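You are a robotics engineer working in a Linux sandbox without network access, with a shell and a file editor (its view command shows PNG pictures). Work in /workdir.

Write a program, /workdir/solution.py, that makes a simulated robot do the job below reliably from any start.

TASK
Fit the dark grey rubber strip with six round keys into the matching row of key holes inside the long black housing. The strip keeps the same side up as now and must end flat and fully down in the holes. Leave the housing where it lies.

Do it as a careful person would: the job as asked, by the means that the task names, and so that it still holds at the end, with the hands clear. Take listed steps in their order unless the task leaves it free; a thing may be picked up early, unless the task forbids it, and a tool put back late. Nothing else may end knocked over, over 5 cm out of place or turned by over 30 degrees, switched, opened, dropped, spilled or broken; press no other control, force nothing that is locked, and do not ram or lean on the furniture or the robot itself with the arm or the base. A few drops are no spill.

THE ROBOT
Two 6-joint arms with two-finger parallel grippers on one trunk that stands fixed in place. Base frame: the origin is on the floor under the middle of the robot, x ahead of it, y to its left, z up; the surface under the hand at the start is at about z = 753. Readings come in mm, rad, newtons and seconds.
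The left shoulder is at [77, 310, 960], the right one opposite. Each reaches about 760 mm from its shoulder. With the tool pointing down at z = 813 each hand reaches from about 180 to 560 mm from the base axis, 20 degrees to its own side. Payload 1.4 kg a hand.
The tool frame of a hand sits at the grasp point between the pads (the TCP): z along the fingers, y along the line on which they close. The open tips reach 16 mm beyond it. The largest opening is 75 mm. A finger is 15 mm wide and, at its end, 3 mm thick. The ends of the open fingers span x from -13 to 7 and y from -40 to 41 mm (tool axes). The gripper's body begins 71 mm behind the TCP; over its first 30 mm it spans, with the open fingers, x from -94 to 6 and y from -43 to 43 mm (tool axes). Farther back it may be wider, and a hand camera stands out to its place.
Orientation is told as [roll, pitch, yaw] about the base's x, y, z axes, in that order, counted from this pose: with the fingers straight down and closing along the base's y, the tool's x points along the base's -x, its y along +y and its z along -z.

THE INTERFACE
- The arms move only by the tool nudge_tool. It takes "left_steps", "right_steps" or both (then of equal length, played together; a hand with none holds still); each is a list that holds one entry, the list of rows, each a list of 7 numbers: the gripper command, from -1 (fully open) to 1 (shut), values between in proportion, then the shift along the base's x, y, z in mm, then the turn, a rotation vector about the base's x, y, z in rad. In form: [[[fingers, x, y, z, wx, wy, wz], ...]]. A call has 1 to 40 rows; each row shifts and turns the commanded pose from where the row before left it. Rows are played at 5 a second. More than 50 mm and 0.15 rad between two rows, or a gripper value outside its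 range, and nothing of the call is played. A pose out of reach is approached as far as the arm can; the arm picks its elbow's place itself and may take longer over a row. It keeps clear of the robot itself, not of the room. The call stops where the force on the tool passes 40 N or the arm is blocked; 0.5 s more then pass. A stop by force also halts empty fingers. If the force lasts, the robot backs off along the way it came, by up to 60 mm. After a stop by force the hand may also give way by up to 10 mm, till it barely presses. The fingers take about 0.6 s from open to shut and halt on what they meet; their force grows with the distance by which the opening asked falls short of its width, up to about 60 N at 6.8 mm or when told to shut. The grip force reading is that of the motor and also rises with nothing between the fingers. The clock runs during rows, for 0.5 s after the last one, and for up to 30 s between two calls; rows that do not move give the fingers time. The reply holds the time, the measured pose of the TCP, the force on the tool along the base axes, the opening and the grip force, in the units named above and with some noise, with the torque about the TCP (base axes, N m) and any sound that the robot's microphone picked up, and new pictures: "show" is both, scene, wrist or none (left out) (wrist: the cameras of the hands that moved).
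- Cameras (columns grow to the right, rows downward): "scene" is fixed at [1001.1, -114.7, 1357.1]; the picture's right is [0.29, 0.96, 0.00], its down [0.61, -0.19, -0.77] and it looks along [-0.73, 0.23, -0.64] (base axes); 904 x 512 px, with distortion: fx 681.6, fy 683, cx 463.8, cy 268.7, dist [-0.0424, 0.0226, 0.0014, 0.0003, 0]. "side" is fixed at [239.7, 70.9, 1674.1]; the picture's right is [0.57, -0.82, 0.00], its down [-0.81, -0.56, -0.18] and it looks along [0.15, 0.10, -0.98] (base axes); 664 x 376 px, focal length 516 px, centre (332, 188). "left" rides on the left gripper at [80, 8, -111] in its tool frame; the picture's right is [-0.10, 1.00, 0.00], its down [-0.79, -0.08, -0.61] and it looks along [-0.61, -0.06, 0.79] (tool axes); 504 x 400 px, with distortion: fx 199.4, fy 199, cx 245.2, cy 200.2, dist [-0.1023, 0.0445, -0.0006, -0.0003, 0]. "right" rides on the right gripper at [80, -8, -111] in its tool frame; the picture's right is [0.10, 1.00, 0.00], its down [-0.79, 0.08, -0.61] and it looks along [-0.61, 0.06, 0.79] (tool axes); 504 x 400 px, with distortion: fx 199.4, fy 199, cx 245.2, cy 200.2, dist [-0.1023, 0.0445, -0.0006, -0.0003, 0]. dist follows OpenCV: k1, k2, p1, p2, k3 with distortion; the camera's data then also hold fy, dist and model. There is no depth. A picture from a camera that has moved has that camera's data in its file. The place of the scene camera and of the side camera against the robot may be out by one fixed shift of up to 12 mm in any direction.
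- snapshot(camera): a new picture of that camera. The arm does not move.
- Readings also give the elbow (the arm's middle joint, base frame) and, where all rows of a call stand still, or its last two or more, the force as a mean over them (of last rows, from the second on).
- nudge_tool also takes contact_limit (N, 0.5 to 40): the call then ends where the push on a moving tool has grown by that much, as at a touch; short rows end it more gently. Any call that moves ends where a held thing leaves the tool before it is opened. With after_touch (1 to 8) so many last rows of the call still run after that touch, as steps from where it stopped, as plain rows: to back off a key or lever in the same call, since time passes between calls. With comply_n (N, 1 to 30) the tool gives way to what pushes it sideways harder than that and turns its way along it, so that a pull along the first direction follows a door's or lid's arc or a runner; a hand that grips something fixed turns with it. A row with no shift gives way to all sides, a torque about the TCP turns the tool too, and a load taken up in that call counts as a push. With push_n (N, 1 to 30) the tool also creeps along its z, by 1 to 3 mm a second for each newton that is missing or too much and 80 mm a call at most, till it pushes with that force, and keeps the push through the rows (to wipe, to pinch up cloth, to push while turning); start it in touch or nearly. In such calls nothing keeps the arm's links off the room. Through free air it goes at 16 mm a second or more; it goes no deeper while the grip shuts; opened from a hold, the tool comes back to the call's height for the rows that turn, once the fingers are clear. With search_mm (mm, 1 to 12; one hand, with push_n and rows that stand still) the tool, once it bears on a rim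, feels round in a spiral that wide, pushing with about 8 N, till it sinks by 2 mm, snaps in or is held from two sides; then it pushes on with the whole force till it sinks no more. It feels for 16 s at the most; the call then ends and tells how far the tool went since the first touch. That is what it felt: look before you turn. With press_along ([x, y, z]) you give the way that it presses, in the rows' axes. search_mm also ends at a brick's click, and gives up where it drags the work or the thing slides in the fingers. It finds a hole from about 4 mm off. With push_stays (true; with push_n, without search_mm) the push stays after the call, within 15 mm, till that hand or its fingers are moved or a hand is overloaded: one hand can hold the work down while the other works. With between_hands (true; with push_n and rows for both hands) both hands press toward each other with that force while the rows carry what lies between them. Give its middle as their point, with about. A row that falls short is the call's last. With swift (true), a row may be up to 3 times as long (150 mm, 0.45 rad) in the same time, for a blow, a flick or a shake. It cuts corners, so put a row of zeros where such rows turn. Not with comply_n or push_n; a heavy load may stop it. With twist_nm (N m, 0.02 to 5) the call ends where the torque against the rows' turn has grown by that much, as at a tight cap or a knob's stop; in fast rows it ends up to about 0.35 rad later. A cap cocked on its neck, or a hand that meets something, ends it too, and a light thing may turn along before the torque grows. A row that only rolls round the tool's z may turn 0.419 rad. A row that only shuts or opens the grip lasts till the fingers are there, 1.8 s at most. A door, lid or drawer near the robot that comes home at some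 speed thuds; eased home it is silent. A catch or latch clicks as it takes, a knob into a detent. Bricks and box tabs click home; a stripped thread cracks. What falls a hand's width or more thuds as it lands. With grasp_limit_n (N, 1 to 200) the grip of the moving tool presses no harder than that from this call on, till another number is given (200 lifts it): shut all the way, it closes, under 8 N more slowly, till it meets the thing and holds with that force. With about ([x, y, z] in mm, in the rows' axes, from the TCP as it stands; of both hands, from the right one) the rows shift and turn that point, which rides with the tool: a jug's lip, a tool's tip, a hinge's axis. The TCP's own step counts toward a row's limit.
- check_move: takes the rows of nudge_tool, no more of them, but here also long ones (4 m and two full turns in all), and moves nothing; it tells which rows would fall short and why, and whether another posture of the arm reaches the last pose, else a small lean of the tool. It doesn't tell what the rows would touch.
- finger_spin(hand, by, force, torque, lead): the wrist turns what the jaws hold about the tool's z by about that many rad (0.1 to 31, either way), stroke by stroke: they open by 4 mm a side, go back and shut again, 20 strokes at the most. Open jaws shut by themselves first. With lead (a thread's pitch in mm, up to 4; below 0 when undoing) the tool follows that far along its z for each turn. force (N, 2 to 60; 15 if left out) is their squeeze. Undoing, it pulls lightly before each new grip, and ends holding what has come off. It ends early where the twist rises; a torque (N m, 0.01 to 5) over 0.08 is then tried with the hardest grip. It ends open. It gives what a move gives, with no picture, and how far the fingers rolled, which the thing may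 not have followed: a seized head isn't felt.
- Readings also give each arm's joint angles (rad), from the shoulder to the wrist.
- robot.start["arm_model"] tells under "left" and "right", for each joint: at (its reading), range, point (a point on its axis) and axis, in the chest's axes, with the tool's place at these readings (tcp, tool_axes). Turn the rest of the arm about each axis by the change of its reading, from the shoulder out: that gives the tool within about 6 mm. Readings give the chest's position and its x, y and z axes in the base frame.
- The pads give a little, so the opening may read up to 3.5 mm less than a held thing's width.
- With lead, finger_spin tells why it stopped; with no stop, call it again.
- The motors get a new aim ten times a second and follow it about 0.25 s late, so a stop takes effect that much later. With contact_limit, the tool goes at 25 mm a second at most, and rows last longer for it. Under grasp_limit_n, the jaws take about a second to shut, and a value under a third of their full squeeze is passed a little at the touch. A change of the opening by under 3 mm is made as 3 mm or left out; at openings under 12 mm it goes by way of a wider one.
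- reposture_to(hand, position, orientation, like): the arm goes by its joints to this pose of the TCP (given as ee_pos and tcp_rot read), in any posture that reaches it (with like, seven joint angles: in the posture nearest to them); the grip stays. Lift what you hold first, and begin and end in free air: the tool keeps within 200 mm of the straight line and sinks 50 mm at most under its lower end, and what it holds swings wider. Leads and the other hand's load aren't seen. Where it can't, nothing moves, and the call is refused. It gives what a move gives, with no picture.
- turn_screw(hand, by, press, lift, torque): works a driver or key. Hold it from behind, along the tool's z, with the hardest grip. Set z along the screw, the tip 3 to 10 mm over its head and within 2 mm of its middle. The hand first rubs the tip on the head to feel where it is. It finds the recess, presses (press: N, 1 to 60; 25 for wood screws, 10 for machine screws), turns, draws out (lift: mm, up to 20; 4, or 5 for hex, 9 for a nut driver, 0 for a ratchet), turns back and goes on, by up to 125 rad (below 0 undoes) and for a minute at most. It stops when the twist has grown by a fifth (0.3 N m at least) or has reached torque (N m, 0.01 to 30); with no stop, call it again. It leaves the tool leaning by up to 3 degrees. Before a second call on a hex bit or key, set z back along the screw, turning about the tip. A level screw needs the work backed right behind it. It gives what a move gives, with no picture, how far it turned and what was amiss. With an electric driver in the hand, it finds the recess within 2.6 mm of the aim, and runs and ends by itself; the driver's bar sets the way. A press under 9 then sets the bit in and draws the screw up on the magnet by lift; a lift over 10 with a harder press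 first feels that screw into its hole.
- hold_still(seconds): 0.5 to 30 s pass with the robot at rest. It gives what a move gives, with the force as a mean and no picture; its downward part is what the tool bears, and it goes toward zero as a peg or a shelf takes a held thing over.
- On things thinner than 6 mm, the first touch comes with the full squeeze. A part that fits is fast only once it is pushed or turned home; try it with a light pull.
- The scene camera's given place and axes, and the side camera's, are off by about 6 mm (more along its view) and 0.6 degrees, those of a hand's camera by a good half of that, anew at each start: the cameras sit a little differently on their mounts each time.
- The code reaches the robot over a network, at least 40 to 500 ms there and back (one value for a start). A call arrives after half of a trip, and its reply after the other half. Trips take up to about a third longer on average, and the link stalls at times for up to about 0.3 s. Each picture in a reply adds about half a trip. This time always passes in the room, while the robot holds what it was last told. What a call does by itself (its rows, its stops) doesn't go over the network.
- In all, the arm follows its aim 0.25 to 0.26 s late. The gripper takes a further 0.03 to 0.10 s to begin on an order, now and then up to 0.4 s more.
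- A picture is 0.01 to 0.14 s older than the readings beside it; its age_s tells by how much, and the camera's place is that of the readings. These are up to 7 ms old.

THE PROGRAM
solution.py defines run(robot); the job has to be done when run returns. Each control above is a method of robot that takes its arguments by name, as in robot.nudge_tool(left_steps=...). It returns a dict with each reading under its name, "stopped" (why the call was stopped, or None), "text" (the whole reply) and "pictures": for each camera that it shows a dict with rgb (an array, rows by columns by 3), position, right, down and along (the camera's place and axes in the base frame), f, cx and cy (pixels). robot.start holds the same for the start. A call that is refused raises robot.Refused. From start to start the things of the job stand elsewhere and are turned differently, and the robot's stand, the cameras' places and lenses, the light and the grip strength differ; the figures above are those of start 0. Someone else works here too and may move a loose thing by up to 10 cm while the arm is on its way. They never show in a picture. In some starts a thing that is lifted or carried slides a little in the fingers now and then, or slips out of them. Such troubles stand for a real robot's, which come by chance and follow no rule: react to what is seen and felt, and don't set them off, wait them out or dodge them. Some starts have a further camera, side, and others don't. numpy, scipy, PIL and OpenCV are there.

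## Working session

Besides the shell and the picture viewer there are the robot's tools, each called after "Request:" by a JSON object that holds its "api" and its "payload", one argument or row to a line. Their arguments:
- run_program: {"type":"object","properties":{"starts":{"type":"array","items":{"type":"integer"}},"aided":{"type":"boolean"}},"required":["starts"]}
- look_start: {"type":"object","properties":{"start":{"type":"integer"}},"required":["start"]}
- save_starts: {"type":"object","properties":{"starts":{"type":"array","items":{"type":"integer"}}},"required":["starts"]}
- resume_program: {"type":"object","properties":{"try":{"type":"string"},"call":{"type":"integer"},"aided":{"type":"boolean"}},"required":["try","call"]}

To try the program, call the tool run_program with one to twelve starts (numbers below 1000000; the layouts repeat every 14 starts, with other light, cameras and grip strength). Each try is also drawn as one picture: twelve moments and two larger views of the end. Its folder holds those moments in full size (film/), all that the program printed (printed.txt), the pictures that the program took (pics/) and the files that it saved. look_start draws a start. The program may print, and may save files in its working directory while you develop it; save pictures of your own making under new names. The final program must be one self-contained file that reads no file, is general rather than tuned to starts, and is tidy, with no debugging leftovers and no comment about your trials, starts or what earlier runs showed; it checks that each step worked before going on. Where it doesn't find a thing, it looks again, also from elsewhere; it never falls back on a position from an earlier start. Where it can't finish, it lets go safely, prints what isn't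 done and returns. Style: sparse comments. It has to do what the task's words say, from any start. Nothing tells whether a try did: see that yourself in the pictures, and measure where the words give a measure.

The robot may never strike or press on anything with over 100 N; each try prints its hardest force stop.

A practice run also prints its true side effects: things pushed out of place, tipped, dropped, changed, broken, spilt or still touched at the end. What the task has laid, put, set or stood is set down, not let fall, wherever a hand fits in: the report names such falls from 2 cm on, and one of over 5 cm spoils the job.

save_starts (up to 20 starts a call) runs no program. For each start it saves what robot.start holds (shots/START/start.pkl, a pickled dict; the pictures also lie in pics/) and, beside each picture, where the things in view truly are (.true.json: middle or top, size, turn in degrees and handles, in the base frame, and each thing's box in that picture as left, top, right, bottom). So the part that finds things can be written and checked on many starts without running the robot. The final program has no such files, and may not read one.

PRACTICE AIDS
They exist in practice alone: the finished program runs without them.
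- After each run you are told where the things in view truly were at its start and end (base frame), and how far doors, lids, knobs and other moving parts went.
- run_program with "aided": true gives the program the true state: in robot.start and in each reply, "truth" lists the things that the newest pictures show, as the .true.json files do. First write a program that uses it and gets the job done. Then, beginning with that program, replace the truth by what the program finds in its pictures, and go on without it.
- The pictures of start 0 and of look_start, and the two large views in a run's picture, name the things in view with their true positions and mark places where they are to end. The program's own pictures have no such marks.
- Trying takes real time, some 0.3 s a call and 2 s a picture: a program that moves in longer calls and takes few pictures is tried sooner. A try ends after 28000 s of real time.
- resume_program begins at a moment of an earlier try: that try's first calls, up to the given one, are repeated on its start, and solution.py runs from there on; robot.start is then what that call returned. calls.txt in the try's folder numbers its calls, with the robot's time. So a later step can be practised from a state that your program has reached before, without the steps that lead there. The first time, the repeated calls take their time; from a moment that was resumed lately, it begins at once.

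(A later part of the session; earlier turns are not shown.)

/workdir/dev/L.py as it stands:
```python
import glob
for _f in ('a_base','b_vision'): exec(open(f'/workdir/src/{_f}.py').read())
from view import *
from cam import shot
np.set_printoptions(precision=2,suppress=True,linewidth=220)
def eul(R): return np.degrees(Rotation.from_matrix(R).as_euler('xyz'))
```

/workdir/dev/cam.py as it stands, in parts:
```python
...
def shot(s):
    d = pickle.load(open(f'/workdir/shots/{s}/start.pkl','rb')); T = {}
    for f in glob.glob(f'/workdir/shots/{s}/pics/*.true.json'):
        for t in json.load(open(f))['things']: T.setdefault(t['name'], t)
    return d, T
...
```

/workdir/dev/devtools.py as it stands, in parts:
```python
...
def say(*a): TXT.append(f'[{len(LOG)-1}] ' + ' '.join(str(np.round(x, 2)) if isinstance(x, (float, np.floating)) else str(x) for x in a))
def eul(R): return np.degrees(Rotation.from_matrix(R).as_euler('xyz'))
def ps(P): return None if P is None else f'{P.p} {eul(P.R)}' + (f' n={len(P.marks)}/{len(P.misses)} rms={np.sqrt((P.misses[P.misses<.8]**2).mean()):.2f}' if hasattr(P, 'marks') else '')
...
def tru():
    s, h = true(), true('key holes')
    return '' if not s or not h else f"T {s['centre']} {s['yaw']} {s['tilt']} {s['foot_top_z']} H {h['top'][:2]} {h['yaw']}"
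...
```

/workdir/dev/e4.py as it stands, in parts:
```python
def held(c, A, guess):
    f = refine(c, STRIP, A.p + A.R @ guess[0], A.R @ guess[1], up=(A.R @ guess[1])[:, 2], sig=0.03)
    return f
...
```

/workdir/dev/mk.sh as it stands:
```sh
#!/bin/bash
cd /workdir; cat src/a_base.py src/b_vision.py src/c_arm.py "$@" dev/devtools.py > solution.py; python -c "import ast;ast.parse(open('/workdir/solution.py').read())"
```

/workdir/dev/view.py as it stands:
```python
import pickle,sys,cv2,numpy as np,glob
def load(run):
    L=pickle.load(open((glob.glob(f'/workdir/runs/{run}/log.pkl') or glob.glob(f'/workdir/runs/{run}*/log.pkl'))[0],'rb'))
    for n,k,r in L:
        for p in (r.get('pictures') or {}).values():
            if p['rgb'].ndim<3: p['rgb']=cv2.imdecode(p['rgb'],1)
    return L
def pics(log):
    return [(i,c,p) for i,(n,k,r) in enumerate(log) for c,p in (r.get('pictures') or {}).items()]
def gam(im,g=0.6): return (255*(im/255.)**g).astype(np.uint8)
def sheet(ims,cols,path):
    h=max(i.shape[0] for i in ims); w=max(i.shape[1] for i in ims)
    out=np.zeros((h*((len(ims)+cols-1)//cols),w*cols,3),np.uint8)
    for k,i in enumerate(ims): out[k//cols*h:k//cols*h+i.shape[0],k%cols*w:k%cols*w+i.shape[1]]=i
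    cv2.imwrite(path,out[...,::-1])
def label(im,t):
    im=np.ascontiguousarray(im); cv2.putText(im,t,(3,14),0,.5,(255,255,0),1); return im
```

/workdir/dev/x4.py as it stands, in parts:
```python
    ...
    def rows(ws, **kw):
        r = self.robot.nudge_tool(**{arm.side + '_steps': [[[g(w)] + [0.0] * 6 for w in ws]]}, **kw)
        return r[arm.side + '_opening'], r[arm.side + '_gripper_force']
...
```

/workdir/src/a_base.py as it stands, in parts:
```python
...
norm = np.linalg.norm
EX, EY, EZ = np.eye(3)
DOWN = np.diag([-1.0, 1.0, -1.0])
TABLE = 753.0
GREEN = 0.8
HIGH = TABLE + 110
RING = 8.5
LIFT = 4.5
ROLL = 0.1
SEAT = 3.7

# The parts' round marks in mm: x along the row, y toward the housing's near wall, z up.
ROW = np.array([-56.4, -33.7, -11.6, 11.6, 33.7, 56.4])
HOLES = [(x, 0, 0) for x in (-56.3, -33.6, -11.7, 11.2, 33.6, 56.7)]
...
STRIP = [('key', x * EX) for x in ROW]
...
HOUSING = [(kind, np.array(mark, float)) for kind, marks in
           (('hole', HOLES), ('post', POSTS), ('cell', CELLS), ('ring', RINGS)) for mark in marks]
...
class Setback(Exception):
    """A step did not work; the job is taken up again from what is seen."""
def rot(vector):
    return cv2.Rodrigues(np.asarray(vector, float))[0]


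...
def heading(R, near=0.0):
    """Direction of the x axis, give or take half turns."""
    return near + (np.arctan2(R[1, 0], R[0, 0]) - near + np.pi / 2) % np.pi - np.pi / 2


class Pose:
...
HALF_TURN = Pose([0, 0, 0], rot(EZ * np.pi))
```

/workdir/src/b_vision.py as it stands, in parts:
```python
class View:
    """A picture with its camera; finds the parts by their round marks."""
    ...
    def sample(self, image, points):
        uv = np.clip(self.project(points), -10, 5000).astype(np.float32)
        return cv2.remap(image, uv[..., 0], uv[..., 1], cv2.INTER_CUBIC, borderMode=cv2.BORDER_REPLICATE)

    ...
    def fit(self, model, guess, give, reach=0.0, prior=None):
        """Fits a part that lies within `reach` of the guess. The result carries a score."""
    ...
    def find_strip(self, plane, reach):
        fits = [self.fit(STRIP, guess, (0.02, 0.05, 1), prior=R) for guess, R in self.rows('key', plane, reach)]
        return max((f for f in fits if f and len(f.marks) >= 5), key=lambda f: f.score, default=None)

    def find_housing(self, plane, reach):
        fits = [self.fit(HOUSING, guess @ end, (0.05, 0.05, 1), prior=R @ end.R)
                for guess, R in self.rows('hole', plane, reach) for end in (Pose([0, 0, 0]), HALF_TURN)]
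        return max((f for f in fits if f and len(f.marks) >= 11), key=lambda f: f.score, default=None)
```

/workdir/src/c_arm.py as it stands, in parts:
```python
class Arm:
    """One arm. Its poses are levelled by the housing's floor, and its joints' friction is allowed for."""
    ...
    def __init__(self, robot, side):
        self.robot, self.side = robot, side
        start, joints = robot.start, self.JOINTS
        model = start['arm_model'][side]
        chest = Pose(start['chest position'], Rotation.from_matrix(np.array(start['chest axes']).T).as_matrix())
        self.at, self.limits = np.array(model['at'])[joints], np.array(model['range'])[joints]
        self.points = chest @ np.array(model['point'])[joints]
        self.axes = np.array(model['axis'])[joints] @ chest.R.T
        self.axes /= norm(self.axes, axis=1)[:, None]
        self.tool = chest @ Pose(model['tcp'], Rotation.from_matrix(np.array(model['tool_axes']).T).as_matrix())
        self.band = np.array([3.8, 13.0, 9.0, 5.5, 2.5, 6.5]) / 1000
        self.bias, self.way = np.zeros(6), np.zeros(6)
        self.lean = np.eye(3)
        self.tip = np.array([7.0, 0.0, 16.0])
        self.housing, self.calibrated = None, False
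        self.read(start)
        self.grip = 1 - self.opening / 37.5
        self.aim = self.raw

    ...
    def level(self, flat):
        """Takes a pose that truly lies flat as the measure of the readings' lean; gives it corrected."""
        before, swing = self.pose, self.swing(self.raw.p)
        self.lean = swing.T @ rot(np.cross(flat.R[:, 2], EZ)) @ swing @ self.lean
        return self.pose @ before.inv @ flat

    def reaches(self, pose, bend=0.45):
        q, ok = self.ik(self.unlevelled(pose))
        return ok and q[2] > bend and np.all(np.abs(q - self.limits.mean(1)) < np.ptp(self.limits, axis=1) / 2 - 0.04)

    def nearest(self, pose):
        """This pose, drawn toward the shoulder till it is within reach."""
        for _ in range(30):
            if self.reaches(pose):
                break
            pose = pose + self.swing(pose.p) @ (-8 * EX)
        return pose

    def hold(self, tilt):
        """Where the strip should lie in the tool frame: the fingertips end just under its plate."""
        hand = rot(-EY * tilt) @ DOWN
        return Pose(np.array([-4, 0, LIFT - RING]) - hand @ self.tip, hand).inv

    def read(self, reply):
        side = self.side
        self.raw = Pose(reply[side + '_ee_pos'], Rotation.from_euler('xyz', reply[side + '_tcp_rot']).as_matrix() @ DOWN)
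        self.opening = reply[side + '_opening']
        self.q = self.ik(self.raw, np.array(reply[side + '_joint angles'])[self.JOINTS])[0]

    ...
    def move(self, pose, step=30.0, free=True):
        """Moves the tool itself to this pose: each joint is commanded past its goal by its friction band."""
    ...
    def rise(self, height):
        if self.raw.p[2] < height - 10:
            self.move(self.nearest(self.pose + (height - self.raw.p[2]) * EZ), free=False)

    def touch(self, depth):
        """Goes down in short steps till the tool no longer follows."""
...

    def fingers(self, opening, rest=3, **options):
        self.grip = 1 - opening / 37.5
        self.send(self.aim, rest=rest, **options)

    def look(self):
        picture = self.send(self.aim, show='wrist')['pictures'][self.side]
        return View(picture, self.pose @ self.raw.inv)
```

```bash
cd /workdir; grep ' G ' runs/020_start11/log.txt
```

```text
[54] G 200 [[16.5, 16.5, 16.5]] [(14.7, 49.6), (16.7, 0.1), (16.7, 0.0)]
[57] G 200 [[17.0, 17.0, 17.0]] [(14.7, 49.7), (16.7, 0.0), (16.7, 0.0)]
[60] G 200 [[17.3, 17.3, 17.3]] [(14.7, 50.3), (17.8, 0.0), (17.8, 0.1)]
[63] G 200 [[17.6, 17.6, 17.6]] [(14.7, 49.7), (17.8, 0.0), (17.8, 0.0)]
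[66] G 200 [[17.9, 17.9, 17.9]] [(14.7, 49.9), (17.8, 0.1), (17.8, 0.1)]
[69] G 200 [[18.3, 18.3, 18.3]] [(14.7, 50.3), (18.7, 0.1), (18.7, 0.1)]
[72] G 200 [[17.0]] [(14.7, 49.9), (16.7, 0.1), (16.7, 0.1)]
[75] G 200 [[17.5]] [(14.7, 50.0), (17.8, 0.0), (17.8, 0.1)]
[80] G 200 [[17.0, 17.0, 17.0], [17.1, 17.1, 17.1], [16.9, 16.9, 16.9]] [(14.7, 50.1), (16.7, 0.1), (16.7, 0.1), (16.7, 0.2), (16.7, 0.0)]
[83] G 200 [[20, 16.8, 16.8]] [(14.7, 50.1), (16.7, 0.1), (16.7, 0.0)]
[86] G 200 [[19, 16.8, 16.8]] [(14.7, 50.0), (16.7, 0.0), (16.7, 0.1)]
[89] G 200 [[16, 16.4, 16.8, 17.2]] [(14.7, 50.6), (16.7, 0.1), (16.7, 0.0)]
[93] G 200 [[20, 20, 20], [16.8, 16.8, 16.8]] [(14.7, 49.5), (19.8, 0.1), (16.7, 0.0), (16.7, 0.1)]
[97] G 200 [[18.5, 18.5, 18.5], [16.5, 16.5, 16.5]] [(14.7, 50.1), (18.7, 0.1), (15.8, 1.2), (15.8, 1.1)]
[100] G 10 [[16.5, 16.5, 16.5]] [(15.4, 8.0), (16.5, 0.1), (15.8, 2.4)]
[103] G 10 [[17.0, 17.0, 17.0]] [(15.4, 9.5), (16.5, 0.1), (16.5, 0.0)]
[106] G 10 [[17.3, 17.3, 17.3]] [(15.2, 13.4), (18.3, 0.0), (18.3, 0.0)]
[109] G 10 [[17.6, 17.6, 17.6]] [(15.4, 7.1), (18.5, 0.1), (18.5, 0.1)]
[112] G 10 [[17.9, 17.9, 17.9]] [(15.2, 12.3), (18.3, 0.1), (18.3, 0.2)]
[115] G 10 [[18.3, 18.3, 18.3]] [(15.4, 6.3), (18.5, 0.0), (18.5, 0.1)]
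[118] G 10 [[17.0]] [(15.2, 12.7), (15.2, 12.7), (15.2, 12.8)]
[121] G 10 [[17.5]] [(15.2, 12.8), (18.3, 0.1), (18.3, 0.0)]
[126] G 10 [[17.0, 17.0, 17.0], [17.1, 17.1, 17.1], [16.9, 16.9, 16.9]] [(15.4, 6.5), (15.4, 7.2), (15.4, 6.5), (15.4, 6.0), (15.4, 6.7)]
[129] G 10 [[20, 16.8, 16.8]] [(15.4, 6.2), (16.5, 0.1), (16.5, 0.1)]
[132] G 10 [[19, 16.8, 16.8]] [(15.4, 8.9), (16.5, 0.1), (16.5, 0.1)]
[135] G 10 [[16, 16.4, 16.8, 17.2]] [(15.4, 9.2), (18.5, 0.1), (18.5, 0.1)]
[139] G 10 [[20, 20, 20], [16.8, 16.8, 16.8]] [(15.4, 9.3), (20.5, 0.0), (16.5, 0.1), (16.5, 0.0)]
[143] G 10 [[18.5, 18.5, 18.5], [16.5, 16.5, 16.5]] [(15.4, 9.3), (19.1, 0.0), (16.3, 0.0), (16.3, 0.1)]
```

```bash
cd /workdir/dev; python - <<'E'
from L import *
for run,side,a,b in (('019_start11','left',57,70),('019_start1','right',58,68)):
    L=load(run)
    for i in range(a,min(b,len(L))):
        n,k,r=L[i]; rows=k.get(side+'_steps',[[[0]]])[0]
        print(i,len(rows),round((1-rows[0][0])*37.5,2),r[side+'_opening'],r[side+'_gripper_force'],r[side+'_force'],r[side+'_ee_pos'],{x:y for x,y in k.items() if 'steps' not in x})
    print(L[a+2][2]['text'])
E
```

```text
57 4 0.0 14.7 50.3 [4.0, -2.3, 3.8] [413.6, -0.3, 782.1] {}
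58 1 0.0 14.7 50.3 [1.6, -0.9, 2.5] [413.7, -0.2, 782.1] {'show': 'wrist'}
59 4 16.9 15.4 0.2 [-0.3, 0.0, 1.9] [414.1, 0.4, 782.2] {}
60 1 16.9 15.4 0.1 [0.2, 0.1, 2.2] [414.1, 0.4, 782.1] {'show': 'wrist'}
61 6 16.9 15.4 0.0 [4.5, -4.0, -2.1] [414.2, -0.7, 786.7] {}
62 1 16.9 15.4 0.0 [3.1, -1.3, -1.0] [414.1, -0.7, 786.6] {'show': 'wrist'}
63 2 16.9 15.4 0.0 [5.5, -3.7, -1.8] [415.8, -1.1, 792.1] {}
64 1 16.9 15.4 0.0 [1.9, -0.9, -2.3] [415.6, -1.4, 791.9] {'show': 'wrist'}
65 4 16.9 15.4 0.1 [-4.9, 4.5, -2.1] [416.2, -1.8, 806.6] {}
66 1 16.9 15.4 0.1 [-0.8, 0.3, -1.7] [416.4, -2.1, 807.0] {'show': 'wrist'}
67 4 34.0 33.4 0.1 [2.0, -0.2, -2.4] [417.3, -2.8, 808.4] {}
68 1 34.0 33.4 0.1 [0.9, -0.7, -2.2] [417.3, -2.8, 808.4] {'show': 'wrist'}
69 4 0.0 0.0 0.6 [-0.5, 0.3, -1.3] [417.0, -2.9, 810.5] {'grasp_limit_n': 10}
time_s: 82.2
left_ee_pos: [414.1, 0.4, 782.2]
left_tcp_rot: [0.031, -0.153, -0.047]
left_force: [-0.3, 0.0, 1.9]
left_mean force: [-0.19, 0.33, 3.25]
left_torque: [0.04, 0.05, -0.01]
left_opening: 15.4
left_gripper_force: 0.2
left_joint angles: [0.688, 0.958, 0.0, 1.196, 0.883, 1.688, 0.637]
left_elbow: [242.0, 150.0, 1111.9]
right_ee_pos: [263.5, -403.2, 979.4]
right_tcp_rot: [-0.007, 0.0, -0.002]
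right_force: [-0.9, 1.0, 0.5]
right_mean force: [-0.9, 0.67, -0.05]
right_torque: [-0.02, 0.01, -0.02]
right_opening: 75.0
right_gripper_force: 0.0
right_joint angles: [-0.391, -0.017, 0.0, 1.847, 1.311, 1.576, -0.391]
right_elbow: [74.0, -306.2, 1224.0]
left joints allow a turn about the tool's z of: [2.793, -1.396]
chest position: [0.1, -0.1, 960.1]
chest axes: [[1.0, 0.0, 0.0], [0.0, 1.0, 0.0], [0.0, 0.0, 1.0]]
58 1 0.0 14.8 60.1 [-2.7, -2.4, 4.2] [439.9, -104.9, 779.7] {}
59 1 0.0 14.8 60.5 [-3.0, -2.4, 3.5] [440.0, -104.9, 779.7] {'show': 'wrist'}
60 4 16.9 15.6 2.8 [-3.0, -1.8, 3.1] [439.5, -105.5, 779.9] {}
61 1 16.9 15.6 3.1 [-3.9, -1.8, 3.3] [439.5, -105.5, 779.9] {'show': 'wrist'}
62 6 16.9 15.6 3.5 [0.4, -1.0, -2.5] [439.9, -104.8, 783.8] {}
63 1 16.9 15.6 3.3 [-0.3, -0.5, -1.8] [440.0, -104.7, 783.8] {'show': 'wrist'}
64 2 16.9 15.6 2.9 [0.5, 0.0, -2.6] [440.4, -104.7, 788.8] {}
65 1 16.9 15.6 3.4 [0.7, -0.3, -2.5] [440.5, -104.7, 788.8] {'show': 'wrist'}
66 4 16.9 15.6 2.5 [3.3, 2.7, -1.6] [441.0, -104.2, 804.4] {}
67 1 16.9 15.6 3.2 [1.0, 0.5, -2.1] [441.0, -104.1, 804.2] {'show': 'wrist'}
time_s: 70.5
left_ee_pos: [261.2, 403.6, 979.5]
left_tcp_rot: [0.007, 0.002, 0.0]
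left_force: [-1.5, -0.2, -0.3]
left_mean force: [-0.81, -0.76, -0.27]
left_torque: [0.03, 0.05, 0.03]
left_opening: 74.9
left_gripper_force: 0.1
left_joint angles: [-0.394, -0.024, 0.0, 1.852, 1.312, 1.578, -0.394]
left_elbow: [73.0, 305.0, 1224.2]
right_ee_pos: [439.5, -105.5, 779.9]
right_tcp_rot: [-0.122, -0.103, -0.086]
right_force: [-3.0, -1.8, 3.1]
right_mean force: [-3.73, -2.56, 3.39]
right_torque: [0.07, -0.02, 0.0]
right_opening: 15.6
right_gripper_force: 2.8
right_joint angles: [0.48, 0.904, 0.0, 1.319, 0.899, 1.73, 0.571]
right_elbow: [262.0, -195.0, 1123.1]
right joints allow a turn about the tool's z of: [1.396, -2.618]
chest position: [-0.1, 0.1, 960.0]
chest axes: [[1.0, 0.0, 0.0], [0.0, 1.0, 0.0], [0.0, 0.0, 1.0]]
```

```bash
cd /workdir/dev; cat > r2.py <<'E'
from L import *
exec(open('/workdir/src/c_arm.py').read())
class R: pass
for s in range(14):
    d,T=shot(s); r=R(); r.start=d
    arms=[Arm(r,'left'),Arm(r,'right')]
    S=T['silicone key strip']; H=T['key holes']
    def P(p,yaw,z): return Pose([p[0],p[1],z],rot(EZ*heading(rot(EZ*np.radians(yaw)))))
    sp=P(S['centre'],S['yaw'],761.5); hp=P(H['top'],H['yaw'],764)
    def mt(a,p,b):
        for t in range(0,41,2):
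            if a.reaches(p@a.hold(np.radians(t)).inv,b) and a.reaches(p@a.hold(np.radians(t)).inv+35*EZ,b-.2): return t
        return 99
    print(s,S['centre'][:2],S['yaw'],H['top'][:2],H['yaw'],T['inspection stamp']['centre'][:2],'| strip L/R',[mt(a,sp,.65) for a in arms],'holes L/R',[mt(a,hp,.65) for a in arms],'| .9:',[mt(a,sp,.9) for a in arms],[mt(a,hp,.9) for a in arms])
E
python r2.py; python - <<'E'
from L import *
L=load('019_start11'); d={i:p for i,c,p in pics(L)}
print(sorted(d))
out=[]
for i in (12,14,68,82):
    if i not in d: continue
    v=View(d[i]); s=v.find_strip(Pose([400,50,765]),150); print(i,s and s.p)
    xs,ys=np.meshgrid(np.arange(-75,75,.125),np.arange(-14,14,.125))
    pts=s@np.stack([xs,ys,0*xs],-1)
    out.append(gam(v.sample(d[i]['rgb'],pts)))
sheet(out,1,'/tmp/a.png')
E
```

```text
0 [497.0, 40.0] 34.0 [507.0, -85.0] -15.0 [450.0, 185.0] | strip L/R [4, 18] holes L/R [28, 4] | .9: [14, 22] [32, 8]
1 [423.0, 28.0] 18.0 [435.0, -105.0] 167.0 [400.0, 185.0] | strip L/R [0, 4] holes L/R [20, 0] | .9: [0, 8] [24, 0]
2 [392.0, 53.0] -49.0 [392.0, -78.0] 4.0 [350.0, 185.0] | strip L/R [0, 0] holes L/R [4, 0] | .9: [0, 0] [10, 0]
3 [449.0, 76.0] -167.0 [441.0, -61.0] -171.0 [400.0, 185.0] | strip L/R [0, 16] holes L/R [12, 0] | .9: [0, 20] [18, 0]
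4 [462.0, 70.0] 150.0 [414.0, -43.0] -14.0 [350.0, 185.0] | strip L/R [0, 34] holes L/R [4, 0] | .9: [2, 99] [8, 0]
5 [428.0, 99.0] 132.0 [499.0, -22.0] 2.0 [450.0, 185.0] | strip L/R [0, 99] holes L/R [18, 10] | .9: [0, 99] [22, 16]
6 [511.0, 132.0] 0.0 [489.0, -9.0] 5.0 [450.0, 235.0] | strip L/R [2, 99] holes L/R [14, 10] | .9: [6, 99] [18, 14]
7 [477.0, -11.0] -142.0 [420.0, -88.0] 0.0 [350.0, 135.0] | strip L/R [10, 8] holes L/R [14, 0] | .9: [26, 12] [20, 0]
8 [471.0, 68.0] 28.0 [433.0, -50.0] 9.0 [400.0, 185.0] | strip L/R [0, 18] holes L/R [8, 0] | .9: [0, 22] [14, 0]
9 [417.0, 6.0] -23.0 [413.0, -82.0] -8.0 [350.0, 185.0] | strip L/R [0, 0] holes L/R [10, 0] | .9: [2, 0] [16, 0]
10 [473.0, 105.0] -121.0 [487.0, 2.0] 6.0 [450.0, 235.0] | strip L/R [0, 24] holes L/R [12, 12] | .9: [0, 28] [16, 16]
11 [343.0, 102.0] 25.0 [420.0, 12.0] 0.0 [350.0, 235.0] | strip L/R [0, 4] holes L/R [0, 0] | .9: [0, 8] [0, 4]
12 [473.0, 63.0] -147.0 [493.0, -117.0] 163.0 [450.0, 185.0] | strip L/R [0, 18] holes L/R [30, 0] | .9: [0, 22] [36, 2]
13 [329.0, 129.0] 134.0 [405.0, -16.0] -177.0 [350.0, 235.0] | strip L/R [0, 0] holes L/R [0, 0] | .9: [0, 0] [0, 0]
[0, 1, 2, 5, 7, 10, 12, 14, 26, 28, 31, 33, 38, 40, 42, 44, 46, 48, 50, 52, 54, 56, 58, 60, 62, 64, 66, 68, 76, 78, 82]
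12 [335.75  88.22 765.99]
14 [335.46  89.24 765.71]
68 [413.5   -0.98 768.44]
82 [415.21   1.09 770.32]
```

View /tmp/a.png

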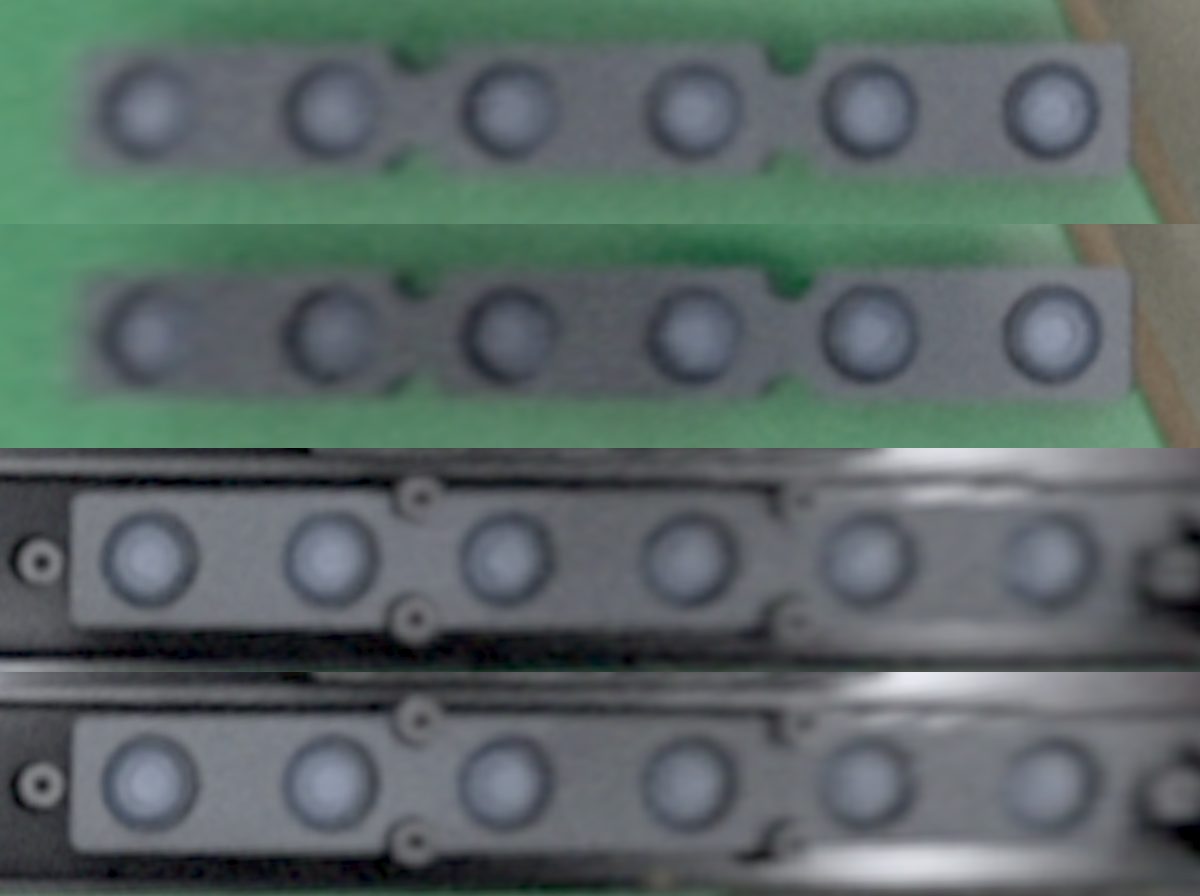

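```bash
cd /workdir; cp -r src /tmp/src_v1; python - <<'E'
p='src/a_base.py'; s=open(p).read()
i=s.index("TABLE = "); j=s.index("# The parts'")
s=s[:i]+'''TABLE = 753.0
HIGH = TABLE + 110  # the tool travels clear of everything from here up
GREEN = 0.8  # least greenness of the mat
RING = 8.5  # height of the strip's key marks over its foot
SEAT = 3.2  # height of these marks over the holes, when it is fully down
BITE = 3.0  # how far the fingertips reach below them
ROLL = 0.1  # lean of the hand away from the housing's wall
OPEN = 30.0

'''+s[j:]
open(p,'w').write(s)
p='src/c_arm.py'; s=open(p).read()
s=s.replace("np.array([-4, 0, LIFT - RING])","np.array([-4, 0, -BITE])")
s=s.replace("the fingertips end just under its plate","the fingertips take only its plate")
s=s.replace("self.opening = reply[side + '_opening']","self.opening, self.squeeze = reply[side + '_opening'], reply[side + '_gripper_force']")
open(p,'w').write(s)
E
cat > src/d_job.py <<'E'


def flat(pose):
    return Pose(pose.p, rot(EZ * heading(pose.R)))


def row_of(housing):
    """The frame of the row of holes, with x away from the robot."""
    return housing if housing.R[0, 0] > 0 else housing @ HALF_TURN


def fit_of(strip):
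    """For a strip in the row's frame: how far the worse end key is off its hole, and how far above its seat."""
    ends = np.outer(ROW[[0, -1]], EX)
    return norm((strip @ (ends - 7 * EZ) - ends)[:, :2], axis=1).max(), (strip @ ends)[:, 2].max() - SEAT


class Job:
    def __init__(self, robot):
        self.robot = robot
        self.arms = [Arm(robot, 'left'), Arm(robot, 'right')]
        self.arm = None
        self.housing = None
        self.view = None
        self.held = None
        self.source = None

    def park(self, arm):
        place = Pose([260, 400 if arm.side == 'left' else -400, 980], DOWN)
        if norm(arm.pose.p - place.p) > 30:
            arm.rise(HIGH)
            arm.move(place)

    def use(self, arm):
        for other in self.arms:
            if other is not arm:
                self.park(other)
        self.arm = arm

    def fixed_views(self):
        for name in ('side', 'scene'):
            if name in self.robot.start['pictures']:
                yield View(self.robot.snapshot(camera=name)['pictures'][name])

    def views(self):
        if self.arm:
            yield self.arm.look()
        yield from self.fixed_views()
        for arm in self.arms:
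            self.park(arm)
        yield from self.fixed_views()
        for k, x, y in [(0, 430, 90), (1, 430, -70), (1, 490, -10), (0, 490, 160), (0, 360, 20), (1, 370, -150)]:
            self.use(self.arms[k])
            self.arm.move(self.arm.nearest(Pose([x, y, 900], rot(-EY * 0.2) @ DOWN)))
            yield self.arm.look()

    def locate(self, name, find, height):
        for view in self.views():
            pose = find(view, Pose([430, 20, height]), (240, 300))
            if pose:
                self.view, eye = view, view.pose.p
                say('located', name, ps(pose), eye, tru())
                return Pose(eye + (pose.p - eye) * (eye[2] - height) / (eye[2] - pose.p[2]),
                            rot(EZ * np.arctan2(pose.R[1, 0], pose.R[0, 0])))
        raise Setback('the %s was not found' % name)

    def reaching(self, places, tilts=(8, 12, 15, 18, 20), arms=None):
        """The arm and the least forward tilt of its fingers that reach all these places."""
        for tilt in np.radians(tilts):
            for arm in arms or sorted(self.arms, key=lambda a: a is not self.arm):
                if all(arm.reaches(flat(place) @ arm.hold(tilt).inv, 0.65) for place in places):
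                    return arm, tilt

    def plan(self, strip):
        """Arm and tilt for the pick; with a bare place on the mat, if the other arm has to take over there."""
        direct = self.reaching([strip, self.housing])
        if direct:
            return (*direct, None)
        x, y = np.meshgrid(np.arange(-85.0, 86, 5), np.arange(-35.0, 36, 5))
        around = np.stack([x, y, 0 * x - RING], -1)
        places = [Pose([x, y, TABLE + RING], flat(self.housing).R) for x in range(340, 520, 15) for y in range(-150, 200, 15)]
        places = [place for place in places if (self.view.sample(self.view.green, place @ around) > GREEN).mean() > 0.98]
        places.sort(key=lambda place: norm(place.p - strip.p) + norm(place.p - self.housing.p))
        for most in (12, 20):
            for place in places:
                if self.reaching([place, self.housing], [most]) and (first := self.reaching([strip, place])):
                    return (*first, place)
        direct = self.reaching([strip, self.housing], (24, 28, 32))
        if not direct:
            raise Setback('the strip is out of reach')
        return (*direct, None)

    def measure_housing(self, tilt):
        arm, housing = self.arm, self.housing
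        self.housing = None
        arm.grip_to(OPEN)
        for height in (100, 55):
            arm.move(arm.nearest(flat(housing) @ arm.hold(tilt).inv + height * EZ))
            view = arm.look()
            seen = view.fit(HOUSING, housing, (0.05, 0.05, 0.05), 15)
            if not seen or len(seen.marks) < 14:
                seen = view.find_housing(Pose(housing.p), 150)
            say('housing', ps(seen))
            if not seen:
                raise Setback('the housing is not where it was seen')
            housing = arm.level(seen)
        arm.housing = self.housing = housing
        say('lean', eul(arm.lean))
        arm.rise(HIGH)

    def see_strip(self, guess, reach):
        view = self.arm.look()
        strip = view.fit(STRIP, guess, (0.02, 0.05, 1), 10)
        if not strip or len(strip.marks) < 6:
            strip = view.find_strip(Pose(guess.p), reach + 70) or strip
        say('strip', ps(strip), tru())
        if not strip or len(strip.marks) < 5 or norm((strip.p - guess.p)[:2]) > reach:
            raise Setback('the strip is not where it was seen')
        return Pose(strip.p, rot(EZ * heading(strip.R, heading(guess.R))))

    def pick(self, strip, tilt):
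        arm, strip = self.arm, flat(strip)
        arm.grip_to(OPEN)
        for height, reach in ((95, 45), (35, 12), (10, 6)):
            arm.move(strip @ arm.hold(tilt).inv + height * EZ)
            strip = self.see_strip(strip, reach)
        if not arm.calibrated:
            arm.touch(25)
            strip = self.see_strip(strip, 6)
            arm.tip = arm.tip + arm.pose.R[2] * (strip.p[2] - RING - (arm.pose @ arm.tip)[2])
            arm.calibrated = True
            say('tip', arm.tip)
        for k in range(14):
            arm.move(strip @ arm.hold(tilt).inv, free=k > 0)
            strip = self.see_strip(strip, 6)
            miss = strip.inv @ (arm.pose @ arm.hold(tilt)).p
            say('miss', miss)
            if np.all(np.abs(miss) < [3, 2, 0.7]):
                self.source, self.held = strip, Pose(arm.pose.inv @ strip.p, arm.hold(tilt).R)
                before = arm.raw.p
                arm.fingers(0, rest=8, grasp_limit_n=10)
                strip = self.check_grip(arm.look(), 0.01)
                say('shut', arm.raw.p - before, 'bite', self.bite())
                if abs(self.bite() - BITE) < 0.9:
                    break
                self.held = None
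                arm.fingers(OPEN)
        else:
            raise Setback('the fingers did not get the strip by its plate')
        arm.move(arm.pose + 38 * EZ, step=12)
        self.check_grip(arm.look())

    def bite(self):
        return -(self.held.inv @ self.arm.tip)[2]

    def check_grip(self, view, pitch=0.1):
        arm = self.arm
        strip = view.fit(STRIP, arm.pose @ self.held, (0.003, pitch, 0.05), 8)
        say('held', ps(strip and arm.pose.inv @ strip), arm.opening, strip and len(strip.marks), tru())
        if not strip or not 12 < arm.opening < 18:
            self.held = None
            raise Setback('the strip is not in the hand')
        self.held = arm.pose.inv @ strip
        return strip

    def compare(self, view, strip):
        """The strip in the frame of the holes, both from one picture."""
        arm = self.arm
        housing = view.fit(HOUSING, arm.housing, (0.03, 0.01, 0.02), 8)
        if not housing or len(housing.marks) < 8:
            arm.housing = None
            raise Setback('the housing is not where it was seen')
        arm.housing = housing
        rel = row_of(housing).inv @ strip
        say('   rel', ps(rel), 'fit', np.array(fit_of(rel)), '| H', ps(housing))
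        return rel

    def hover(self, height, **options):
        """Brings the keys to this height over their seat, the hand leaning away from the wall."""
        arm = self.arm
        wall = np.sign(arm.housing.R[0, 0])
        lean = rot(EX * ROLL * wall)
        point = (SEAT + height - 7) * EZ + 7 * lean[:, 2] - EY * wall * (height > 15)
        arm.move(row_of(arm.housing) @ Pose(point, lean) @ self.held.inv, **options)
        view = arm.look()
        return fit_of(self.compare(view, self.check_grip(view)))

    def insert(self):
        for height, tolerance in ((38, 3.0), (19, 2.2)):
            for _ in range(6):
                if self.hover(height, step=height / 2)[0] < tolerance:
                    break
            else:
                raise Setback('the strip could not be lined up')
        self.arm.fingers(0, grasp_limit_n=50)
        height = 8.5
        for _ in range(24):
            off, above = self.hover(height, step=5, free=height > 6)
            tips = SEAT + above - self.bite()
            say('   tips', tips)
            if above < 4.6 and off < 2 and tips > 2.2:
                return
            height = 3.3 if off < 0.9 or above < 4.6 else 8.5
        raise Setback('the keys did not enter the holes')

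    def release(self):
        """Opens just enough to free the strip: the channel leaves the fingers little room."""
        arm = self.arm
        strip = arm.pose @ self.held
        self.held = None
        for width in (17.6, 18.0, 19.0):
            arm.fingers(width, rest=4)
            say('release', arm.opening, arm.squeeze)
            if arm.opening > 16.3 and arm.squeeze < 1.5:
                break
            arm.fingers(0)
            arm.move(arm.pose + 2 * EZ, step=5, free=False)
        away = rot(arm.housing.R[:, 0] * ROLL) @ EZ
        arm.move(arm.pose + 8 * away, step=4, free=False)
        arm.move(arm.pose + 25 * away, step=10)
        arm.fingers(OPEN)
        return Pose(strip.p, row_of(arm.housing).R)

    def seated(self, strip):
        view = self.arm.look()
        strip = view.fit(STRIP, strip, (0.003, 0.1, 0.05), 8)
        say('final', ps(strip), tru())
        if not strip:
            return False
        off, above = fit_of(self.compare(view, strip))
        return off < 2.5 and above < 1.6

    def set_down(self, place):
        arm = self.arm
        arm.rise(place.p[2] + 38 + (arm.pose.p - (arm.pose @ self.held).p)[2])
        arm.move(place @ self.held.inv + 38 * EZ, step=20)
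        arm.move(place @ self.held.inv + 6 * EZ, step=10)
        self.held = None
        arm.touch(20)
        arm.fingers(OPEN)
        arm.move(arm.pose + 30 * EZ, step=10, free=False)

    def clear(self):
        """Lays down what is held and lifts the hand away."""
        if self.held:
            self.set_down(self.source)
        if self.arm:
            self.arm.rise(HIGH)

    def attempt(self):
        self.housing = self.housing or self.locate('housing', View.find_housing, TABLE + 7)
        strip = self.locate('strip', View.find_strip, TABLE + RING)
        arm, tilt, place = self.plan(strip)
        say(arm.side, np.degrees(tilt), ps(place))
        self.use(arm)
        if not arm.housing:
            self.measure_housing(tilt)
        self.pick(strip, tilt)
        if place:
            self.set_down(Pose([*place.p[:2], self.source.p[2]], place.R))
            return False
        self.insert()
        if not self.seated(self.release()):
            raise Setback('the strip is not fully down in the holes')
        return True


def run(robot):
    job, done, trouble = Job(robot), False, None
    for _ in range(8):
        try:
            job.clear()
            done = job.attempt()
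        except (Setback, robot.Refused) as setback:
            say('SETBACK', setback)
            trouble = setback
        if done:
            break
    job.clear()
    job.park(job.arm)
    print('The strip is seated.' if done else 'Not done: %s.' % trouble)
E
python - <<'E'
p='/workdir/src/c_arm.py'; s=open(p).read()
s=s.replace('''    def fingers(self, opening, rest=3, **options):
        self.grip = 1 - opening / 37.5
''','''    def grip_to(self, opening):
        """Sets the opening that goes with the next move."""
        self.grip = 1 - opening / 37.5

    def fingers(self, opening, rest=3, **options):
        self.grip_to(opening)
''').replace("        self.grip = 1 - self.opening / 37.5\n","        self.grip_to(self.opening)\n")
open(p,'w').write(s)
E
dev/mk.sh src/d_job.py
```

```text
(no output)
```

Request:
{"api": "run_program", "payload": {
  "starts": [0,1,5,11],
  "aided": true
}}

```text
start 0: the program ran to its end; ended at 54 s after 48 calls; force stops 0; side effects: none; picture: runs/021_start0/film.png
truly, at the start (base frame, mm): silicone key strip middle [497.0, 40.0, 757.0], turned 34.0 degrees; key holes top [507.0, -85.0, 755.0], turned -15.0 degrees; lot card middle [416.0, -250.0, 761.0], turned -90.0 degrees; panel housing middle [501.0, -105.0, 768.0], turned -15.0 degrees; key strip tray middle [540.0, -250.0, 771.0], turned -92.0 degrees; circuit board middle [464.0, -407.0, 793.0], turned -135.0 degrees; circuit board middle [479.0, -399.0, 766.0], turned -105.0 degrees; circuit board middle [466.0, -426.0, 783.0], turned -93.0 degrees; circuit board middle [511.0, -396.0, 765.0], turned -149.0 degrees; circuit board middle [523.0, -404.0, 784.0], turned -115.0 degrees; circuit board middle [546.0, -401.0, 772.0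], turned 94.0 degrees; circuit board middle [493.0, -449.0, 774.0], turned -126.0 degrees; inspection stamp middle [450.0, 185.0, 792.0], turned 0.0 degrees; circuit board middle [599.0, -396.0, 771.0], turned -84.0 degrees; circuit board middle [528.0, -469.0, 774.0], turned -139.0 degrees; circuit board middle [551.0, -475.0, 776.0], turned -115.0 degrees
truly, at the end (base frame, mm): silicone key strip middle [497.0, 40.0, 757.0], turned 34.0 degrees; key holes top [507.0, -85.0, 755.0], turned -15.0 degrees; circuit board middle [464.0, -407.0, 793.0], turned -135.0 degrees; circuit board middle [466.0, -426.0, 783.0], turned -93.0 degrees; circuit board middle [479.0, -399.0, 766.0], turned -105.0 degrees; lot card middle [416.0, -250.0, 761.0], turned -90.0 degrees; circuit board middle [493.0, -449.0, 774.0], turned -126.0 degrees; circuit board middle [511.0, -396.0, 765.0], turned -149.0 degrees; circuit board middle [523.0, -404.0, 784.0], turned -115.0 degrees; circuit board middle [528.0, -469.0, 774.0], turned -139.0 degrees; inspection stamp middle [450.0, 185.0, 792.0], turned 0.0 degrees; circuit board middle [546.0, -401.0, 772.0], turned 94.0 degrees; circuit board middle [551.0, -475.0, 776.0], turned -115.0 degrees; circuit board middle [578.0, -476.0, 777.0], turned -142.0 degrees; key strip tray middle [540.0, -250.0, 771.0], turned -92.0 degrees; circuit board middle [599.0, -396.0, 771.0], turned -84.0 degrees
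Not done: a pose is out of reach.

start 1: the program ran to its end; ended at 128 s after 110 calls; force stops 0; side effects: none; picture: runs/021_start1/film.png
truly, at the start (base frame, mm): silicone key strip middle [423.0, 28.0, 757.0], turned 18.0 degrees; key holes top [435.0, -105.0, 755.0], turned 167.0 degrees; lot card middle [366.0, -250.0, 761.0], turned -90.0 degrees; panel housing middle [440.0, -84.0, 768.0], turned 167.0 degrees; key strip tray middle [490.0, -250.0, 771.0], turned -92.0 degrees; inspection stamp middle [400.0, 185.0, 792.0], turned 0.0 degrees; circuit board middle [414.0, -407.0, 793.0], turned -135.0 degrees; circuit board middle [461.0, -396.0, 765.0], turned -149.0 degrees; circuit board middle [429.0, -399.0, 766.0], turned -105.0 degrees; circuit board middle [473.0, -404.0, 784.0], turned -115.0 degrees; circuit board middle [416.0, -426.0, 783.0], turned -93.0 degrees; circuit board middle [496.0, -401.0, 772.0], turned 94.0 degrees; circuit board middle [443.0, -449.0, 774.0], turned -126.0 degrees; circuit board middle [549.0, -396.0, 771.0], turned -84.0 degrees; circuit board middle [478.0, -469.0, 774.0], turned -139.0 degrees; ink pad middle [535.0, 192.0, 761.0], turned -90.0 degrees
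truly, at the end (base frame, mm): silicone key strip middle [435.0, -105.0, 760.0], turned -13.0 degrees; key holes top [434.0, -106.0, 755.0], turned 167.0 degrees; circuit board middle [414.0, -407.0, 793.0], turned -135.0 degrees; circuit board middle [416.0, -426.0, 783.0], turned -93.0 degrees; circuit board middle [429.0, -399.0, 766.0], turned -105.0 degrees; circuit board middle [443.0, -449.0, 774.0], turned -126.0 degrees; lot card middle [366.0, -250.0, 761.0], turned -90.0 degrees; circuit board middle [461.0, -396.0, 765.0], turned -149.0 degrees; circuit board middle [473.0, -404.0, 784.0], turned -115.0 degrees; circuit board middle [478.0, -469.0, 774.0], turned -139.0 degrees; circuit board middle [496.0, -401.0, 772.0], turned 94.0 degrees; inspection stamp middle [400.0, 185.0, 792.0], turned 0.0 degrees; circuit board middle [501.0, -475.0, 776.0], turned -115.0 degrees; circuit board middle [528.0, -476.0, 777.0], turned -142.0 degrees; key strip tray middle [490.0, -250.0, 771.0], turned -92.0 degrees; circuit board middle [549.0, -396.0, 771.0], turned -84.0 degrees
truly, parts that move: tester lid turns from 0 (shut) to 100 (open) degrees: -0 at the start, -0 to -0 on the way, -0 at the end
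The strip is seated.

start 5: the program ran to its end; ended at 354 s after 210 calls; force stops 0; side effects: keys on the floor; panel was pushed out of place; panel was dropped, not set down; picture: runs/021_start5/film.png
truly, at the start (base frame, mm): silicone key strip middle [428.0, 99.0, 757.0], turned 132.0 degrees; key holes top [499.0, -22.0, 755.0], turned 2.0 degrees; inspection stamp middle [450.0, 185.0, 792.0], turned 0.0 degrees; ink pad middle [585.0, 192.0, 761.0], turned -90.0 degrees; lot card middle [416.0, -250.0, 761.0], turned -90.0 degrees; panel housing middle [500.0, -43.0, 768.0], turned 2.0 degrees; key strip tray middle [540.0, -250.0, 771.0], turned -92.0 degrees; circuit board middle [464.0, -407.0, 793.0], turned -135.0 degrees; tester mains plug middle [745.0, 238.0, 819.0], turned 0.0 degrees; circuit board middle [479.0, -399.0, 766.0], turned -105.0 degrees; circuit board middle [466.0, -426.0, 783.0], turned -93.0 degrees; circuit board middle [511.0, -396.0, 765.0], turned -149.0 degrees
truly, at the end (base frame, mm): silicone key strip middle [253.0, 399.0, 957.0], turned 173.0 degrees; key holes top [252.0, 399.0, 953.0], turned -7.0 degrees; panel housing middle [255.0, 380.0, 968.0], turned -7.0 degrees; circuit board middle [464.0, -407.0, 793.0], turned -135.0 degrees; circuit board middle [466.0, -426.0, 783.0], turned -93.0 degrees; lot card middle [416.0, -250.0, 761.0], turned -90.0 degrees; circuit board middle [479.0, -399.0, 766.0], turned -105.0 degrees; circuit board middle [511.0, -396.0, 765.0], turned -149.0 degrees; circuit board middle [523.0, -404.0, 784.0], turned -115.0 degrees; circuit board middle [502.0, -473.0, 776.0], turned -39.0 degrees; circuit board middle [528.0, -469.0, 774.0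], turned -139.0 degrees; circuit board middle [546.0, -401.0, 772.0], turned 94.0 degrees; inspection stamp middle [450.0, 185.0, 792.0], turned 0.0 degrees; circuit board middle [551.0, -475.0, 776.0], turned -115.0 degrees; key strip tray middle [540.0, -250.0, 771.0], turned -92.0 degrees; circuit board middle [578.0, -476.0, 777.0], turned -142.0 degrees
Not done: the strip was not found.

start 11: the program ran to its end; ended at 80 s after 55 calls; force stops 0; side effects: none; picture: runs/021_start11/film.png
truly, at the start (base frame, mm): silicone key strip middle [343.0, 102.0, 757.0], turned 25.0 degrees; key holes top [420.0, 12.0, 755.0], turned 0.0 degrees; inspection stamp middle [350.0, 235.0, 792.0], turned 0.0 degrees; lot card middle [316.0, -200.0, 761.0], turned -90.0 degrees; ink pad middle [485.0, 242.0, 761.0], turned -90.0 degrees; panel housing middle [420.0, -9.0, 768.0], turned 0.0 degrees; key strip tray middle [440.0, -200.0, 771.0], turned -92.0 degrees; tester mains plug middle [645.0, 288.0, 819.0], turned 0.0 degrees; circuit board middle [364.0, -357.0, 793.0], turned -135.0 degrees; circuit board middle [379.0, -349.0, 766.0], turned -105.0 degrees; circuit board middle [411.0, -346.0, 765.0], turned -149.0 degrees; circuit board middle [366.0, -376.0, 783.0], turned -93.0 degrees; circuit board middle [423.0, -354.0, 784.0], turned -115.0 degrees; circuit board middle [446.0, -351.0, 772.0], turned 94.0 degrees; circuit board middle [393.0, -399.0, 774.0], turned -126.0 degrees; green tested bin middle [650.0, 70.0, 783.0], turned -91.0 degrees
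truly, at the end (base frame, mm): silicone key strip middle [421.0, 11.0, 760.0], turned 0.0 degrees; key holes top [420.0, 11.0, 755.0], turned 0.0 degrees; circuit board middle [364.0, -357.0, 793.0], turned -135.0 degrees; circuit board middle [366.0, -376.0, 783.0], turned -93.0 degrees; circuit board middle [393.0, -399.0, 774.0], turned -126.0 degrees; circuit board middle [379.0, -349.0, 766.0], turned -105.0 degrees; circuit board middle [402.0, -423.0, 776.0], turned -39.0 degrees; circuit board middle [423.0, -354.0, 784.0], turned -115.0 degrees; circuit board middle [428.0, -419.0, 774.0], turned -139.0 degrees; circuit board middle [411.0, -346.0, 765.0], turned -149.0 degrees; inspection stamp middle [350.0, 235.0, 792.0], turned 0.0 degrees; circuit board middle [451.0, -425.0, 776.0], turned -115.0 degrees; circuit board middle [446.0, -351.0, 772.0], turned 94.0 degrees; circuit board middle [478.0, -426.0, 777.0], turned -142.0 degrees; lot card middle [316.0, -200.0, 761.0], turned -90.0 degrees; circuit board middle [499.0, -346.0, 771.0], turned -84.0 degrees
The strip is seated.
```

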